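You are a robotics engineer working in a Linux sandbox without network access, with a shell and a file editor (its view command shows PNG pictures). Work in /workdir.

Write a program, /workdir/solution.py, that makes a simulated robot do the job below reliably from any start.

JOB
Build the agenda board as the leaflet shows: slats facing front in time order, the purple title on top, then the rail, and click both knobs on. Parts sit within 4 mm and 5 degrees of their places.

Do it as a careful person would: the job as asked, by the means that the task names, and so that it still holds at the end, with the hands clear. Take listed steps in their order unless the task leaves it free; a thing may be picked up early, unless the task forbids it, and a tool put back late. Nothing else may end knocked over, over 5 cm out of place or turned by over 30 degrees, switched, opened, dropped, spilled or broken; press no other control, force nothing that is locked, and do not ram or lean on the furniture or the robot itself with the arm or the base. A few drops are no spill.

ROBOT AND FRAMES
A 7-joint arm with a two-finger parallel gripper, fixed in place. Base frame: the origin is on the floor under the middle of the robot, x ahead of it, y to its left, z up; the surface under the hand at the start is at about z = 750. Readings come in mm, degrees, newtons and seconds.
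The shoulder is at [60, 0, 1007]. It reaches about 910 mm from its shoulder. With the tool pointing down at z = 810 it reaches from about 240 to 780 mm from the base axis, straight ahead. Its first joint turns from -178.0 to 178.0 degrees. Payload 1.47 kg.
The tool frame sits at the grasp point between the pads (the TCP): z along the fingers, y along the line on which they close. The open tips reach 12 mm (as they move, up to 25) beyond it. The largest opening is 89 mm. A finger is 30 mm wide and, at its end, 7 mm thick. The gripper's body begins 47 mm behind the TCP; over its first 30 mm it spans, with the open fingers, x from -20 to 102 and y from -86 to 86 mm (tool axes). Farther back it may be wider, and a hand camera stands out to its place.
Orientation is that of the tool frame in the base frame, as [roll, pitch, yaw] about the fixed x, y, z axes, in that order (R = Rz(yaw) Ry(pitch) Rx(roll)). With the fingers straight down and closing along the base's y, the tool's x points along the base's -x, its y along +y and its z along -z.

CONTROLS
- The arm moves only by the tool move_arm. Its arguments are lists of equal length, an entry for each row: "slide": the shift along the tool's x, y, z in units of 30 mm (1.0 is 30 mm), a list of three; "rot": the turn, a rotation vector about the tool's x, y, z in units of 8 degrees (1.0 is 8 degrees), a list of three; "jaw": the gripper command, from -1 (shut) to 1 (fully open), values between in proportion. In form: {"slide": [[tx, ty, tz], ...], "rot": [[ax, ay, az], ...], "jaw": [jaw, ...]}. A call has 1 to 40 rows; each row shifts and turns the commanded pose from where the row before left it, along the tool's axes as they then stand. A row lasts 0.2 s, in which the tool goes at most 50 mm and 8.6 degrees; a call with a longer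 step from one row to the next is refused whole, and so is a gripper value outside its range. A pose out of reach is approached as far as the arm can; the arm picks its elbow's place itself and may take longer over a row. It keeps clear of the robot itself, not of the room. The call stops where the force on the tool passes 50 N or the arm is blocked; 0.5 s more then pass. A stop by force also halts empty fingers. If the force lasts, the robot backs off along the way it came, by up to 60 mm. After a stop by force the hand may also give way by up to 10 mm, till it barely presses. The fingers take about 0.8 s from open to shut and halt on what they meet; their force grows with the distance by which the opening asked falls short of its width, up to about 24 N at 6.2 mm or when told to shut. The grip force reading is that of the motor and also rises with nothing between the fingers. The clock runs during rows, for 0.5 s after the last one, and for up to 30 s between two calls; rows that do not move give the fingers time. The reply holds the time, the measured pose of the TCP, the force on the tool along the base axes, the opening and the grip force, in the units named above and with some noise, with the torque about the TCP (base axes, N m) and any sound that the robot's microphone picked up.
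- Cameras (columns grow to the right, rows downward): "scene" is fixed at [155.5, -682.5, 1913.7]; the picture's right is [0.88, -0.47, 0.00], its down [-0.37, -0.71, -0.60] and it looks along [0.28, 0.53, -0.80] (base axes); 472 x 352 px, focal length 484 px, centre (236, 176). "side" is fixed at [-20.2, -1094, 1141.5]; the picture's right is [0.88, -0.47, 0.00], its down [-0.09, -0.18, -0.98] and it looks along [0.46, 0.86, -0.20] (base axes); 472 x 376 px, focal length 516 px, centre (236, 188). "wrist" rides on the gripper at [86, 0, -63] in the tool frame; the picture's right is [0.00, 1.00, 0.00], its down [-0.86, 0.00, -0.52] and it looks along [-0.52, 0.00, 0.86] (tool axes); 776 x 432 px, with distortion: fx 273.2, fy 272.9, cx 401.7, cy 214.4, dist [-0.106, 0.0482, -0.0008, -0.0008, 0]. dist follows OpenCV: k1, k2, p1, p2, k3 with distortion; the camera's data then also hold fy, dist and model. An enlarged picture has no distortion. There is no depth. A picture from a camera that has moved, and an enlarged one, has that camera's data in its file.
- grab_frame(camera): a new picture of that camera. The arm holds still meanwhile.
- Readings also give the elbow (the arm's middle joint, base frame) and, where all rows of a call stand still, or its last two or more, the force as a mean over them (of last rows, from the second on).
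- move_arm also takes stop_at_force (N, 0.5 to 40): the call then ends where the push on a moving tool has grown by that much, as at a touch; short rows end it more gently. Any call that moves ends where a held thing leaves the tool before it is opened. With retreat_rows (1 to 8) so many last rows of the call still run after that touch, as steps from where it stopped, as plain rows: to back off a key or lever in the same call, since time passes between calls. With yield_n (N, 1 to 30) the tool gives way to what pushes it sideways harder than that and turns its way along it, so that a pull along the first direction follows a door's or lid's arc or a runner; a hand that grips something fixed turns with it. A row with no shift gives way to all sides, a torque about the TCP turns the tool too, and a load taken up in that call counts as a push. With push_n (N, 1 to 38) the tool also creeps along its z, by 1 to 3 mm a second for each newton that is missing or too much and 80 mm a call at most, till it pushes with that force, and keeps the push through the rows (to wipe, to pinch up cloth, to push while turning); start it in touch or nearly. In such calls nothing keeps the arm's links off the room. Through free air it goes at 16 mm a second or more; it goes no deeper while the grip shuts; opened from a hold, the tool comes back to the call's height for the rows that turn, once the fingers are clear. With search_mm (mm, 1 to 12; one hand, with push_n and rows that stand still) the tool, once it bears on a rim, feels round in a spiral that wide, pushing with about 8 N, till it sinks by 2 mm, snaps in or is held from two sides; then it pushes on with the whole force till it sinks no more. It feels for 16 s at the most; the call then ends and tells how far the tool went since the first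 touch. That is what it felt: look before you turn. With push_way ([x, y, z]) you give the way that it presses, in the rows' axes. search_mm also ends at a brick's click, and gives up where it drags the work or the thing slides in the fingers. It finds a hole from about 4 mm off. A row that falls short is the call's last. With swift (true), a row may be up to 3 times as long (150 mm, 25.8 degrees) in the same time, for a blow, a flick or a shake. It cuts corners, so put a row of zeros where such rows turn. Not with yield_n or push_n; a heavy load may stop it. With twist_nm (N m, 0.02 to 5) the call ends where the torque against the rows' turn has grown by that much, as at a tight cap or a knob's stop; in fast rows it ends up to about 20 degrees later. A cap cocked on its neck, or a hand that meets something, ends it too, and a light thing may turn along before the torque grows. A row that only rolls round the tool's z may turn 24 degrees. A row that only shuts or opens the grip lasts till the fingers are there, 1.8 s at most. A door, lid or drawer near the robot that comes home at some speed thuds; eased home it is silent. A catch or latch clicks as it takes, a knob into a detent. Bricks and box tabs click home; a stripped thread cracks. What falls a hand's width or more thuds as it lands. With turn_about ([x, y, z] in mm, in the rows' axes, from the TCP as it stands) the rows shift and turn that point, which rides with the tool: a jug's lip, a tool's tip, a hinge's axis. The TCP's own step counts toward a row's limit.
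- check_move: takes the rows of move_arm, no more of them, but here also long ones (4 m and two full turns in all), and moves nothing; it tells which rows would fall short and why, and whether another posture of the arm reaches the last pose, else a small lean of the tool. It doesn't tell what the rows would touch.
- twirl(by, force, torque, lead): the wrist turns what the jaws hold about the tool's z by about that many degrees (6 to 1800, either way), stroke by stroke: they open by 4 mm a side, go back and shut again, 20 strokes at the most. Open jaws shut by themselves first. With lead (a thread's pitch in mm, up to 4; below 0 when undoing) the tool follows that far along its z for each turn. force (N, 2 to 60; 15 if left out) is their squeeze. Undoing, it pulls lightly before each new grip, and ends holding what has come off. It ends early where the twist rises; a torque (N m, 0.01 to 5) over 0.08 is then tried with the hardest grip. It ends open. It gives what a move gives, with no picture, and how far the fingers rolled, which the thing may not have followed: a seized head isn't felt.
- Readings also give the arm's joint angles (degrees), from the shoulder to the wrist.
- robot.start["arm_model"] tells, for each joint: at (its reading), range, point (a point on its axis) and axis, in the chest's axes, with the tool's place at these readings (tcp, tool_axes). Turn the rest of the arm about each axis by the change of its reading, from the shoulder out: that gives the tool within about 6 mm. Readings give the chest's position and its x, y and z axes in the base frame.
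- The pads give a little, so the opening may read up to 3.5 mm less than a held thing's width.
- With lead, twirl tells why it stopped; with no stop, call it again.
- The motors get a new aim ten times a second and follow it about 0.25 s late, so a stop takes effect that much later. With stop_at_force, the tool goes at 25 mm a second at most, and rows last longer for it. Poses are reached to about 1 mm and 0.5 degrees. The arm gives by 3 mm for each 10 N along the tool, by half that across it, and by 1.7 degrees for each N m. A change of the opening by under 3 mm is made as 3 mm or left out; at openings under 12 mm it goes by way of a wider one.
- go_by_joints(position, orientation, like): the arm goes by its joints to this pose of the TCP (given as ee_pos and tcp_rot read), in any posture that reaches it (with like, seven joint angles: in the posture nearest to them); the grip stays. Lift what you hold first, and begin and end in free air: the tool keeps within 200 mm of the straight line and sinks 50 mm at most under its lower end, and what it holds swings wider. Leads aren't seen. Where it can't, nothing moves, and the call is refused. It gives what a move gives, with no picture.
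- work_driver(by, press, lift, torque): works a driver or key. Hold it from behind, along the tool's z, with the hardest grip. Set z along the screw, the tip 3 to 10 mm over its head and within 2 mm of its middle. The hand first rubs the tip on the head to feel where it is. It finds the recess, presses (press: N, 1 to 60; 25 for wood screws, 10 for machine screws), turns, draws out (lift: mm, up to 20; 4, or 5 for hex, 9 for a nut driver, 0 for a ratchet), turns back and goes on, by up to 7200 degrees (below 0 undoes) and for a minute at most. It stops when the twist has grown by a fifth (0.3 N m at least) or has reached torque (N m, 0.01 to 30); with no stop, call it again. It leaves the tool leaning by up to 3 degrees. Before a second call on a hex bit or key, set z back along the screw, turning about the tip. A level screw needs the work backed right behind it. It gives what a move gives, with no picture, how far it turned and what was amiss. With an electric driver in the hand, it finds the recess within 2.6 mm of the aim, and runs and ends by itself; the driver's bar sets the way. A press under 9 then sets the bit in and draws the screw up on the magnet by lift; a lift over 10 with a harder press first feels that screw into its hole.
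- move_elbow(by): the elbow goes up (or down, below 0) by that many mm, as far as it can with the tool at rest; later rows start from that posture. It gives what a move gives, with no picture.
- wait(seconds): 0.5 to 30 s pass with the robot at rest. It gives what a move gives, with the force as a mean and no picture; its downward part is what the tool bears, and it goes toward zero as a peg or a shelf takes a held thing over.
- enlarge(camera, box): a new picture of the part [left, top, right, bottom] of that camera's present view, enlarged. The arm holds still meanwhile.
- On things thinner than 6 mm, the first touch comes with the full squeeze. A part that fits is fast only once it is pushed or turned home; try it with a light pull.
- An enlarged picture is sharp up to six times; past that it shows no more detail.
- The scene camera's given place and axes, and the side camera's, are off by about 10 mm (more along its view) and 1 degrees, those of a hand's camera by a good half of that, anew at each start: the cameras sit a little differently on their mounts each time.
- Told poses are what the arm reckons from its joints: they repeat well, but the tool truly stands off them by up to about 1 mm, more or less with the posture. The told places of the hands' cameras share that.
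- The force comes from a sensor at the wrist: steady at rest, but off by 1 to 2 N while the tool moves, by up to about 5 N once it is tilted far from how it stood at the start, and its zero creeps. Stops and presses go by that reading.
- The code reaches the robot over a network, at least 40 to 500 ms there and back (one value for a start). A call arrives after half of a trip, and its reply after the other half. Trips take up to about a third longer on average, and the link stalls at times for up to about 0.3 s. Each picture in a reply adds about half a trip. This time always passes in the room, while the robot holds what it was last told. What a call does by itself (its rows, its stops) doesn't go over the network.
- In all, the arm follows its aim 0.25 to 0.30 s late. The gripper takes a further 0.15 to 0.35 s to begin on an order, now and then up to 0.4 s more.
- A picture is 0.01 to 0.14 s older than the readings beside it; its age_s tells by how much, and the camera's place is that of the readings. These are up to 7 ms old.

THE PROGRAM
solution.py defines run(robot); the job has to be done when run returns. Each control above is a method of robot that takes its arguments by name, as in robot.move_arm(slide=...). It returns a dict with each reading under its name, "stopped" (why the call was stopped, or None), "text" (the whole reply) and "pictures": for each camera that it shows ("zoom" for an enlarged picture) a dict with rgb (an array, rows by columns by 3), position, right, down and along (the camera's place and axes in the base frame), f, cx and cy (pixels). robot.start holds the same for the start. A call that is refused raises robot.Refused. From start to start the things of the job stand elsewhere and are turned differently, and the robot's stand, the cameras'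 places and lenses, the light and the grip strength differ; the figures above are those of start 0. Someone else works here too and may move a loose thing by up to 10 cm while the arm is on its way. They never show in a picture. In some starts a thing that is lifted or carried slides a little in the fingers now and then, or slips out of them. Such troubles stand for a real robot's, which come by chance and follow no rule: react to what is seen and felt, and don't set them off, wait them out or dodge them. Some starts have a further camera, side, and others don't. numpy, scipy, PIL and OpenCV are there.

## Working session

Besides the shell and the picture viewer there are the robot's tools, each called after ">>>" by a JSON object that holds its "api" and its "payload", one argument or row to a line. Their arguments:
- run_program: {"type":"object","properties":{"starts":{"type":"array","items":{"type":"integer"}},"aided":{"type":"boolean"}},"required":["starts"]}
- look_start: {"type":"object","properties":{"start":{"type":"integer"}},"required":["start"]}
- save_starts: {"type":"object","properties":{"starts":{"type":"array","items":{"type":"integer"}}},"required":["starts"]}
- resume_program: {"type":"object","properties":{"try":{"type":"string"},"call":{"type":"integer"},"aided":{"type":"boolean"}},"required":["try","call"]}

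Start 0 reads:
time: 0.0
ee_pos: [382.9, 259.8, 1086.4]
tcp_rot: [180.0, 0.0, 180.0]
contact_force: [0.0, 0.0, 0.0]
moment: [0.0, 0.0, 0.0]
width: 88.8
grip_force: 0.0
joint angles: [42.2, -12.4, -3.0, 110.4, -0.7, 82.0, -140.6]
elbow: [53.1, -9.9, 1304.2]
chest position: [-0.1, -0.0, 1007.1]
chest axes: [[1.0, 0.0004, 0.0], [-0.0004, 1.0, 0.0], [0.0, 0.0, 1.0]]
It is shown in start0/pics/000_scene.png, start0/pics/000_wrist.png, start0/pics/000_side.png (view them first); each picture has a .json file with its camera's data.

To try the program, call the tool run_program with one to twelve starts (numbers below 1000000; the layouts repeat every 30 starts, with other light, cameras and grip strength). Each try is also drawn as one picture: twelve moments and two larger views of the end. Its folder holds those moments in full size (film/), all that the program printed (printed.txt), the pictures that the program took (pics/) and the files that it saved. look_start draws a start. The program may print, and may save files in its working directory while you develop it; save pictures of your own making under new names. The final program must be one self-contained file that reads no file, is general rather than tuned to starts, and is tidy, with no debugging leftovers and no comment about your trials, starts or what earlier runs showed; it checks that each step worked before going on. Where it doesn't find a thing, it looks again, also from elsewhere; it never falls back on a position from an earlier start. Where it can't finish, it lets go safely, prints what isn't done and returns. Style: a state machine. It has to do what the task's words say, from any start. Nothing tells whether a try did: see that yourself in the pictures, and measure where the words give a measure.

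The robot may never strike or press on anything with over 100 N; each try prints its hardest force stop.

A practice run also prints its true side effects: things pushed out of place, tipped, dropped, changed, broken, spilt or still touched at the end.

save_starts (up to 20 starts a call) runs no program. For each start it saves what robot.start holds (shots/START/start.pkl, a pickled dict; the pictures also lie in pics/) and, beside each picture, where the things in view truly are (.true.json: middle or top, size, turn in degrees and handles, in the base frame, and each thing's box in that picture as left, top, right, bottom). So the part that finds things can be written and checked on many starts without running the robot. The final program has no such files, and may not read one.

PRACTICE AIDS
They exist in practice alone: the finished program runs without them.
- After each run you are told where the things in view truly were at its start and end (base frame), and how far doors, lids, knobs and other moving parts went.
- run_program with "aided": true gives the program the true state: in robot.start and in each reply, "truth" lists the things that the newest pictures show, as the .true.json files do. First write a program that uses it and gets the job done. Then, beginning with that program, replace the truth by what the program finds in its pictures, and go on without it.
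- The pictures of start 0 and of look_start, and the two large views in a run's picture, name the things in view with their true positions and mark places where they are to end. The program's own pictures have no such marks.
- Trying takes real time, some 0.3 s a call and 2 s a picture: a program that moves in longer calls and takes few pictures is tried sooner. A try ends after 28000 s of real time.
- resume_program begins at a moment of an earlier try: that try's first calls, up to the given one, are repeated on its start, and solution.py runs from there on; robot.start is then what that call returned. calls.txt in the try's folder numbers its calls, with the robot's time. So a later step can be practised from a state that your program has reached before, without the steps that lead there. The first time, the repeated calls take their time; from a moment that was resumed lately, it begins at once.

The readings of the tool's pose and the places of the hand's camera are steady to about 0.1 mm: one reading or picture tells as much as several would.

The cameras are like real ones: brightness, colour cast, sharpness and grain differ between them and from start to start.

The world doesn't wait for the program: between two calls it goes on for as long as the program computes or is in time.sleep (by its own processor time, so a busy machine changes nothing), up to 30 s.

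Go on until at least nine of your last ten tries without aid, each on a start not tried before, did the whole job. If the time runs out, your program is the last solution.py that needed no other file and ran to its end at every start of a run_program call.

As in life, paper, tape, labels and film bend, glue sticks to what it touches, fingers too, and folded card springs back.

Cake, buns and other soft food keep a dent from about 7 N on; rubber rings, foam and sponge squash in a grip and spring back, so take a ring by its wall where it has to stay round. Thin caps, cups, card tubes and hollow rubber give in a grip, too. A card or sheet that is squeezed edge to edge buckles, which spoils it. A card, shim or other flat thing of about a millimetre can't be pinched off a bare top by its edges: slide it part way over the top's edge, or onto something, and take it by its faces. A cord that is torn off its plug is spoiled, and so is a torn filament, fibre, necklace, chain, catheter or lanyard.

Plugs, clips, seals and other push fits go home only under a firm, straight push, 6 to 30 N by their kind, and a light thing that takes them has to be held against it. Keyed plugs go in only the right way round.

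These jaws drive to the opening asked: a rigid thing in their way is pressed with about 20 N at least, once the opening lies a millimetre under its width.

```bash
cd /workdir; ls -laR . | head -50; for f in start0/pics/*.json; do echo $f; cat $f; echo; done; nproc; free -g; python3 -V; pip list 2>/dev/null
```

```text
.:
total 16
drwxr-xr-x  4 agent agent 4096 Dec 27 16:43 .
drwxr-xr-x 22 root  root  4096 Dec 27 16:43 ..
drwxr-xr-x  2 agent agent 4096 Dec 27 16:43 pics
drwxr-xr-x  3 agent agent 4096 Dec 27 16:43 start0

./pics:
total 8
drwxr-xr-x 2 agent agent 4096 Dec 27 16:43 .
drwxr-xr-x 4 agent agent 4096 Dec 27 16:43 ..

./start0:
total 12
drwxr-xr-x 3 agent agent 4096 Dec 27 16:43 .
drwxr-xr-x 4 agent agent 4096 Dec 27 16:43 ..
drwxr-xr-x 2 agent agent 4096 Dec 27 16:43 pics

./start0/pics:
total 984
drwxr-xr-x 2 agent agent   4096 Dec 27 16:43 .
drwxr-xr-x 3 agent agent   4096 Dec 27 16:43 ..
-rw-r--r-- 1 agent agent    196 Jan  1  1970 000_scene.json
-rw-r--r-- 1 agent agent 233178 Jan  1  1970 000_scene.png
-rw-r--r-- 1 agent agent    197 Jan  1  1970 000_side.json
-rw-r--r-- 1 agent agent 258491 Jan  1  1970 000_side.png
-rw-r--r-- 1 agent agent    274 Jan  1  1970 000_wrist.json
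-rw-r--r-- 1 agent agent 490640 Jan  1  1970 000_wrist.png
start0/pics/000_scene.json
{"position": [155.5, -682.5, 1913.7], "right": [0.8845, -0.4665, 0.0], "down": [-0.374, -0.7091, -0.5978], "along": [0.2789, 0.5288, -0.8016], "f": 483.6, "cx": 236.0, "cy": 176.0, "age_s": 0.069}
start0/pics/000_side.json
{"position": [-20.2, -1094.0, 1141.5], "right": [0.8826, -0.4701, 0.0], "down": [-0.0943, -0.177, -0.9797], "along": [0.4605, 0.8647, -0.2005], "f": 516.5, "cx": 236.0, "cy": 188.0, "age_s": 0.042}
start0/pics/000_wrist.json
{"position": [296.3, 259.6, 1149.7], "right": [-0.0004, 1.0, -0.0005], "down": [0.8555, 0.0006, 0.5177], "along": [0.5177, -0.0002, -0.8555], "f": 273.2, "cx": 401.7, "cy": 214.4, "fy": 272.9, "dist": [-0.106, 0.0482, -0.0008, -0.0008, 0], "model": "radial", "age_s": 0.016}
2
               total        used        free      shared  buff/cache   available
Mem:               3           0           3           0           0           3
Swap:              0           0           0
Python 3.13.15
```

View /workdir/start0/pics/000_scene.png

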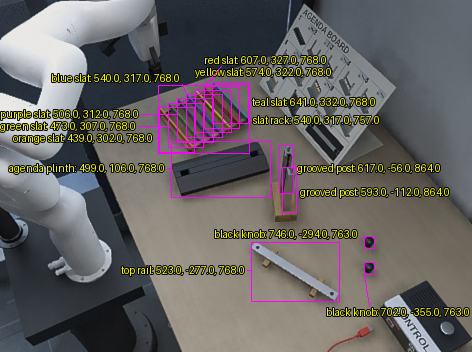

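View /workdir/start0/pics/000_wrist.png

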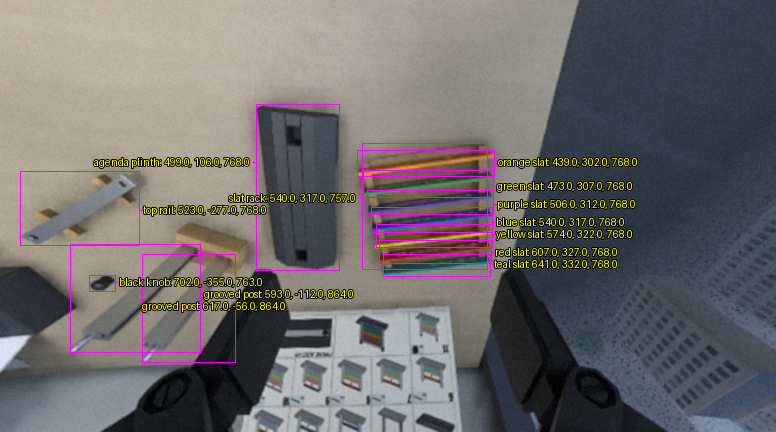

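View /workdir/start0/pics/000_side.png

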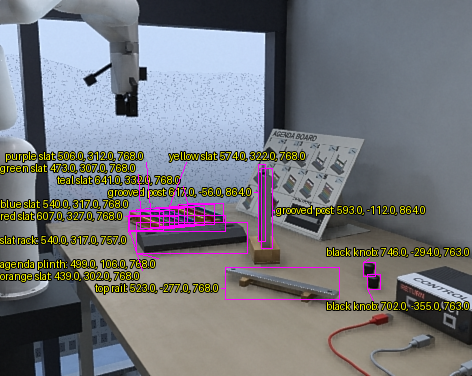

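>>> {"api": "save_starts", "payload": {
  "starts": [0,1,2,3,4,5,6,7,8,9,10,11,12,13,14,15,16,17,18,19]
}}

```text
shots/0: start.pkl, pics/000_scene.true.json, pics/000_wrist.true.json, pics/000_side.true.json
shots/1: start.pkl, pics/000_scene.true.json, pics/000_wrist.true.json, pics/000_side.true.json
shots/2: start.pkl, pics/000_scene.true.json, pics/000_wrist.true.json, pics/000_side.true.json
shots/3: start.pkl, pics/000_scene.true.json, pics/000_wrist.true.json, pics/000_side.true.json
shots/4: start.pkl, pics/000_scene.true.json, pics/000_wrist.true.json, pics/000_side.true.json
shots/5: start.pkl, pics/000_scene.true.json, pics/000_wrist.true.json, pics/000_side.true.json
shots/6: start.pkl, pics/000_scene.true.json, pics/000_wrist.true.json, pics/000_side.true.json
shots/7: start.pkl, pics/000_scene.true.json, pics/000_wrist.true.json, pics/000_side.true.json
shots/8: start.pkl, pics/000_scene.true.json, pics/000_wrist.true.json, pics/000_side.true.json
shots/9: start.pkl, pics/000_scene.true.json, pics/000_wrist.true.json, pics/000_side.true.json
shots/10: start.pkl, pics/000_scene.true.json, pics/000_wrist.true.json, pics/000_side.true.json
shots/11: start.pkl, pics/000_scene.true.json, pics/000_wrist.true.json, pics/000_side.true.json
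shots/12: start.pkl, pics/000_scene.true.json, pics/000_wrist.true.json, pics/000_side.true.json
shots/13: start.pkl, pics/000_scene.true.json, pics/000_wrist.true.json, pics/000_side.true.json
shots/14: start.pkl, pics/000_scene.true.json, pics/000_wrist.true.json, pics/000_side.true.json
shots/15: start.pkl, pics/000_scene.true.json, pics/000_wrist.true.json, pics/000_side.true.json
shots/16: start.pkl, pics/000_scene.true.json, pics/000_wrist.true.json, pics/000_side.true.json
shots/17: start.pkl, pics/000_scene.true.json, pics/000_wrist.true.json, pics/000_side.true.json
shots/18: start.pkl, pics/000_scene.true.json, pics/000_wrist.true.json, pics/000_side.true.json
shots/19: start.pkl, pics/000_scene.true.json, pics/000_wrist.true.json, pics/000_side.true.json
```

>>> {"api": "look_start", "payload": {
  "start": 1
}}

```text
time: 0.0
ee_pos: [278.6, 269.2, 1012.1]
tcp_rot: [180.0, 0.0, -180.0]
contact_force: [0.0, 0.0, 0.0]
moment: [0.0, 0.0, 0.0]
width: 88.7
grip_force: 0.0
joint angles: [50.4, -25.5, 0.4, 134.0, 0.2, 71.5, -129.3]
elbow: [10.0, -60.0, 1294.0]
chest position: [0.0, -0.1, 1007.1]
chest axes: [[1.0, 0.0004, 0.0], [-0.0004, 1.0, 0.0], [0.0, 0.0, 1.0]]
pictures: runs/002_start1/pics/000_scene.png, runs/002_start1/pics/000_wrist.png, runs/002_start1/pics/000_side.png
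```

```bash
cd /workdir; ls shots/0 shots/0/pics; cat shots/0/pics/000_scene.true.json; echo; cat shots/0/pics/000_wrist.true.json | head -c 1500; python3 -c "
import pickle
d=pickle.load(open('shots/0/start.pkl','rb'))
for k,v in d.items():
    if k!='pictures': print(k, ':', v)
    else:
        for c,p in v.items(): print(c, {a:(b if a!='rgb' else b.shape) for a,b in p.items()})
"; python3 -c "
import cv2, scipy, numpy, PIL; print(cv2.__version__, scipy.__version__, numpy.__version__, PIL.__version__)"; python3 -c "import matplotlib" ; python3 -c "import sklearn"; fc-list | head -20
```

```text
shots/0:
pics
start.pkl

shots/0/pics:
000_scene.json
000_scene.png
000_scene.true.json
000_side.json
000_side.png
000_side.true.json
000_wrist.json
000_wrist.png
000_wrist.true.json
{"time_s": 0.0, "things": [{"name": "agenda plinth", "centre": [499.0, 106.0, 768.0], "size": [270.0, 110.0, 36.0], "yaw": 172.0, "tilt": 0, "foot_top_z": [750.0, 786.0], "box": [171, 141, 270, 197]}, {"name": "grooved post", "centre": [617.0, -56.0, 864.0], "size": [24.0, 18.0, 216.0], "yaw": -113.0, "tilt": 0, "foot_top_z": [756.0, 972.0], "box": [279, 145, 293, 193]}, {"name": "grooved post", "centre": [593.0, -112.0, 864.0], "size": [24.0, 18.0, 216.0], "yaw": 67.0, "tilt": 0, "foot_top_z": [756.0, 972.0], "box": [282, 167, 296, 212]}, {"name": "blue slat", "centre": [540.0, 317.0, 768.0], "size": [200.0, 5.0, 24.0], "yaw": -81.0, "tilt": 0, "foot_top_z": [756.0, 780.0], "box": [186, 94, 222, 137]}, {"name": "teal slat", "centre": [641.0, 332.0, 768.0], "size": [200.0, 5.0, 24.0], "yaw": -81.0, "tilt": 0, "foot_top_z": [756.0, 780.0], "box": [212, 82, 248, 123]}, {"name": "green slat", "centre": [473.0, 307.0, 768.0], "size": [200.0, 5.0, 24.0], "yaw": -81.0, "tilt": 0, "foot_top_z": [756.0,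 780.0], "box": [168, 103, 203, 147]}, {"name": "yellow slat", "centre": [574.0, 322.0, 768.0], "size": [200.0, 5.0, 24.0], "yaw": -81.0, "tilt": 0, "foot_top_z": [756.0, 780.0], "box": [195, 90, 231, 132]}, {"name": "orange slat", "centre": [439.0, 302.0, 768.0], "size": [200.0, 5.0, 24.0], "yaw": -81.0, "tilt": 0, "foot_top_z": [756.0, 780.0], "box": [159, 107, 194, 152]}, {"name": "red slat", "centre": [607.0, 327.0, 768.0], "size": [200.0, 5.0, 24.0], "yaw": -81.0, "tilt": 0, "foot_top_z": [756.0, 780.0], "box": [204, 86, 239, 128]}, {"name": "purple slat", "centre": [506.0, 312.0, 768.0], "size": [200.0, 5.0, 24.0], "yaw": -81.0, "tilt": 0, "foot_top_z": [756.0, 780.0], "box": [177, 98, 213, 142]}, {"name": "top rail", "centre": [523.0, -277.0, 768.0], "size": [248.0, 22.0, 8.0], "yaw": -62.0, "tilt": 0, "foot_top_z": [764.0, 772.0], "box": [251, 242, 339, 301]}, {"name": "black knob", "centre": [746.0, -294.0, 763.0], "size": [25.0, 25.0, 26.0], "yaw": 177.0, "tilt": 0, "foot_top_z": [750.0, 776.0], "box": [364, 236, 374, 248]}, {"name": "black knob", "centre": [702.0, -355.0, 763.0], "size": [25.0, 25.0, 26.0], "yaw": -126.0, "tilt": 0, "foot_top_z": [750.0, 776.0], "box": [364, 262, 374, 274]}, {"name": "slat rack", "centre": [540.0, 317.0, 757.0], "size": [188.0, 228.0, 15.0], "yaw": -81.0, "tilt": 0, "foot_top_z": [750.0, 765.0], "box": [158, 85, 249, 153]}]}
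{"time_s": 0.0, "things": [{"name": "agenda plinth", "centre": [499.0, 106.0, 768.0], "size": [270.0, 110.0, 36.0], "yaw": 172.0, "tilt": 0, "foot_top_z": [750.0, 786.0], "box": [256, 104, 339, 270]}, {"name": "grooved post", "centre": [617.0, -56.0, 864.0], "size": [24.0, 18.0, 216.0], "yaw": -113.0, "tilt": 0, "foot_top_z": [756.0, 972.0], "box": [142, 254, 235, 362]}, {"name": "grooved post", "centre": [593.0, -112.0, 864.0], "size": [24.0, 18.0, 216.0], "yaw": 67.0, "tilt": 0, "foot_top_z": [756.0, 972.0], "box": [70, 244, 200, 352]}, {"name": "blue slat", "centre": [540.0, 317.0, 768.0], "size": [200.0, 5.0, 24.0], "yaw": -81.0, "tilt": 0, "foot_top_z": [756.0, 780.0], "box": [371, 207, 492, 232]}, {"name": "teal slat", "centre": [641.0, 332.0, 768.0], "size": [200.0, 5.0, 24.0], "yaw": -81.0, "tilt": 0, "foot_top_z": [756.0, 780.0], "box": [383, 254, 490, 276]}, {"name": "green slat", "centre": [473.0, 307.0, 768.0], "size": [200.0, 5.0, 24.0], "yaw": -81.0, "tilt": 0, "foot_top_z": [756.0, 780.0], "box": [363, 170, 493, 197]}, {"name": "yellow slat", "centre": [574.0, 322.0, 768.0], "size": [200.0, 5.0, 24.0], "yaw": -81.0, "tilt": 0, "foot_top_z": [756.0, 780.0], "box": [376, 224, 492, 247]}, {"name": "orange slat", "centre": [439.0, 302.0, 768.0], "size": [200.0, 5.0, 24.0], "yaw": -81.0, "tilt": 0, "foot_top_z": [756.0, 780.0], "box": [357, 150, 494, 176]}, {"name": "red slat", "centre": [607.0, 327.0, 768.0], "size": [200.0, 5.0, 24.0], "yaw": -81.0, "tilt": 0, "fostopped : None
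text : time: 0.0
ee_pos: [382.9, 259.8, 1086.4]
tcp_rot: [180.0, 0.0, 180.0]
contact_force: [0.0, 0.0, 0.0]
moment: [0.0, 0.0, 0.0]
width: 88.8
grip_force: 0.0
joint angles: [42.2, -12.4, -3.0, 110.4, -0.7, 82.0, -140.6]
elbow: [53.1, -9.9, 1304.2]
chest position: [-0.1, -0.0, 1007.1]
chest axes: [[1.0, 0.0004, 0.0], [-0.0004, 1.0, 0.0], [0.0, 0.0, 1.0]]
time : 0.0
ee_pos : [382.9, 259.8, 1086.4]
tcp_rot : [180.0, 0.0, 180.0]
contact_force : [0.0, 0.0, 0.0]
moment : [0.0, 0.0, 0.0]
width : 88.8
grip_force : 0.0
joint angles : [42.2, -12.4, -3.0, 110.4, -0.7, 82.0, -140.6]
elbow : [53.1, -9.9, 1304.2]
chest position : [-0.1, -0.0, 1007.1]
chest axes : [[1.0, 0.0004, 0.0], [-0.0004, 1.0, 0.0], [0.0, 0.0, 1.0]]
scene {'position': array([ 155.5, -682.5, 1913.7]), 'right': array([ 0.8845, -0.4665,  0.    ]), 'down': array([-0.374 , -0.7091, -0.5978]), 'along': array([ 0.2789,  0.5288, -0.8016]), 'f': 483.6, 'cx': 236.0, 'cy': 176.0, 'age_s': 0.069, 'rgb': (352, 472, 3)}
wrist {'position': array([ 296.3,  259.6, 1149.7]), 'right': array([-4.e-04,  1.e+00, -5.e-04]), 'down': array([8.555e-01, 6.000e-04, 5.177e-01]), 'along': array([ 5.177e-01, -2.000e-04, -8.555e-01]), 'f': 273.2, 'cx': 401.7, 'cy': 214.4, 'fy': 272.9, 'dist': array([-0.106 ,  0.0482, -0.0008, -0.0008,  0.    ]), 'model': 'radial', 'age_s': 0.016, 'rgb': (432, 776, 3)}
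side {'position': array([  -20.2, -1094. ,  1141.5]), 'right': array([ 0.8826, -0.4701,  0.    ]), 'down': array([-0.0943, -0.177 , -0.9797]), 'along': array([ 0.4605,  0.8647, -0.2005]), 'f': 516.5, 'cx': 236.0, 'cy': 188.0, 'age_s': 0.042, 'rgb': (376, 472, 3)}
arm_model : {'at': [42.22, -12.38, -2.99, 110.38, -0.66, 81.98, -140.62], 'range': [[-175.0, 175.0], [-116.0, 118.0], [-175.0, 175.0], [-3.0, 181.0], [-175.0, 175.0], [-95.0, 178.0], [-175.0, 175.0]], 'point': [[60.0, 0.0, 0.0], [60.0, 0.0, 0.0], [13.5, -42.2, 286.2], [53.2, -9.8, 297.4], [324.2, 211.6, 326.4], [324.2, 211.6, 326.4], [383.0, 259.8, 229.4]], 'axis': [[0.0, 0.0, 1.0], [-0.6719, 0.7406, 0.0], [-0.1588, -0.1441, 0.9767], [-0.6334, 0.7738, 0.0112], [0.7653, 0.6284, -0.1395], [-0.6346, 0.7728, -0.0002], [0.0002, -0.0002, -1.0]], 'slides': [False, False, False, False, False, False, False], 'tcp': [383.0, 259.8, 79.6], 'tool_axes': [[-1.0, -0.0002, -0.0002], [-0.0002, 1.0, -0.0002], [0.0002, -0.0002, -1.0]]}
4.12.0 1.16.1 2.3.5 12.3.0Traceback (most recent call last):
  File "<string>", line 1, in <module>
    import matplotlib
ModuleNotFoundError: No module named 'matplotlib'
Traceback (most recent call last):
  File "<string>", line 1, in <module>
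    import sklearn
ModuleNotFoundError: No module named 'sklearn'
bash: fc-list: command not found
```

View /workdir/runs/002_start1/pics/000_scene.png

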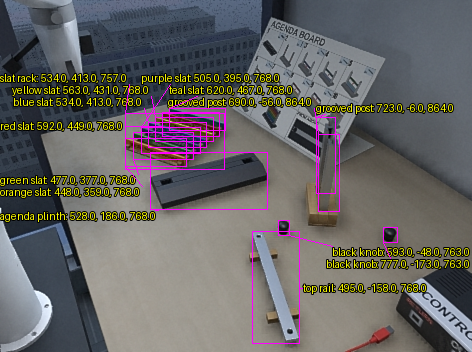

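>>> {"api": "save_starts", "payload": {
  "starts": [20,21,22,23,24,25,26,27,28,29,30,31,32,33,34,35,36,37,38,39]
}}

```text
shots/20: start.pkl, pics/000_scene.true.json, pics/000_wrist.true.json, pics/000_side.true.json
shots/21: start.pkl, pics/000_scene.true.json, pics/000_wrist.true.json, pics/000_side.true.json
shots/22: start.pkl, pics/000_scene.true.json, pics/000_wrist.true.json, pics/000_side.true.json
shots/23: start.pkl, pics/000_scene.true.json, pics/000_wrist.true.json, pics/000_side.true.json
shots/24: start.pkl, pics/000_scene.true.json, pics/000_wrist.true.json, pics/000_side.true.json
shots/25: start.pkl, pics/000_scene.true.json, pics/000_wrist.true.json, pics/000_side.true.json
shots/26: start.pkl, pics/000_scene.true.json, pics/000_wrist.true.json, pics/000_side.true.json
shots/27: start.pkl, pics/000_scene.true.json, pics/000_wrist.true.json, pics/000_side.true.json
shots/28: start.pkl, pics/000_scene.true.json, pics/000_wrist.true.json, pics/000_side.true.json
shots/29: start.pkl, pics/000_scene.true.json, pics/000_wrist.true.json, pics/000_side.true.json
shots/30: start.pkl, pics/000_scene.true.json, pics/000_wrist.true.json, pics/000_side.true.json
shots/31: start.pkl, pics/000_scene.true.json, pics/000_wrist.true.json, pics/000_side.true.json
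shots/32: start.pkl, pics/000_scene.true.json, pics/000_wrist.true.json, pics/000_side.true.json
shots/33: start.pkl, pics/000_scene.true.json, pics/000_wrist.true.json, pics/000_side.true.json
shots/34: start.pkl, pics/000_scene.true.json, pics/000_wrist.true.json, pics/000_side.true.json
shots/35: start.pkl, pics/000_scene.true.json, pics/000_wrist.true.json, pics/000_side.true.json
shots/36: start.pkl, pics/000_scene.true.json, pics/000_wrist.true.json, pics/000_side.true.json
shots/37: start.pkl, pics/000_scene.true.json, pics/000_wrist.true.json, pics/000_side.true.json
shots/38: start.pkl, pics/000_scene.true.json, pics/000_wrist.true.json, pics/000_side.true.json
shots/39: start.pkl, pics/000_scene.true.json, pics/000_wrist.true.json, pics/000_side.true.json
```

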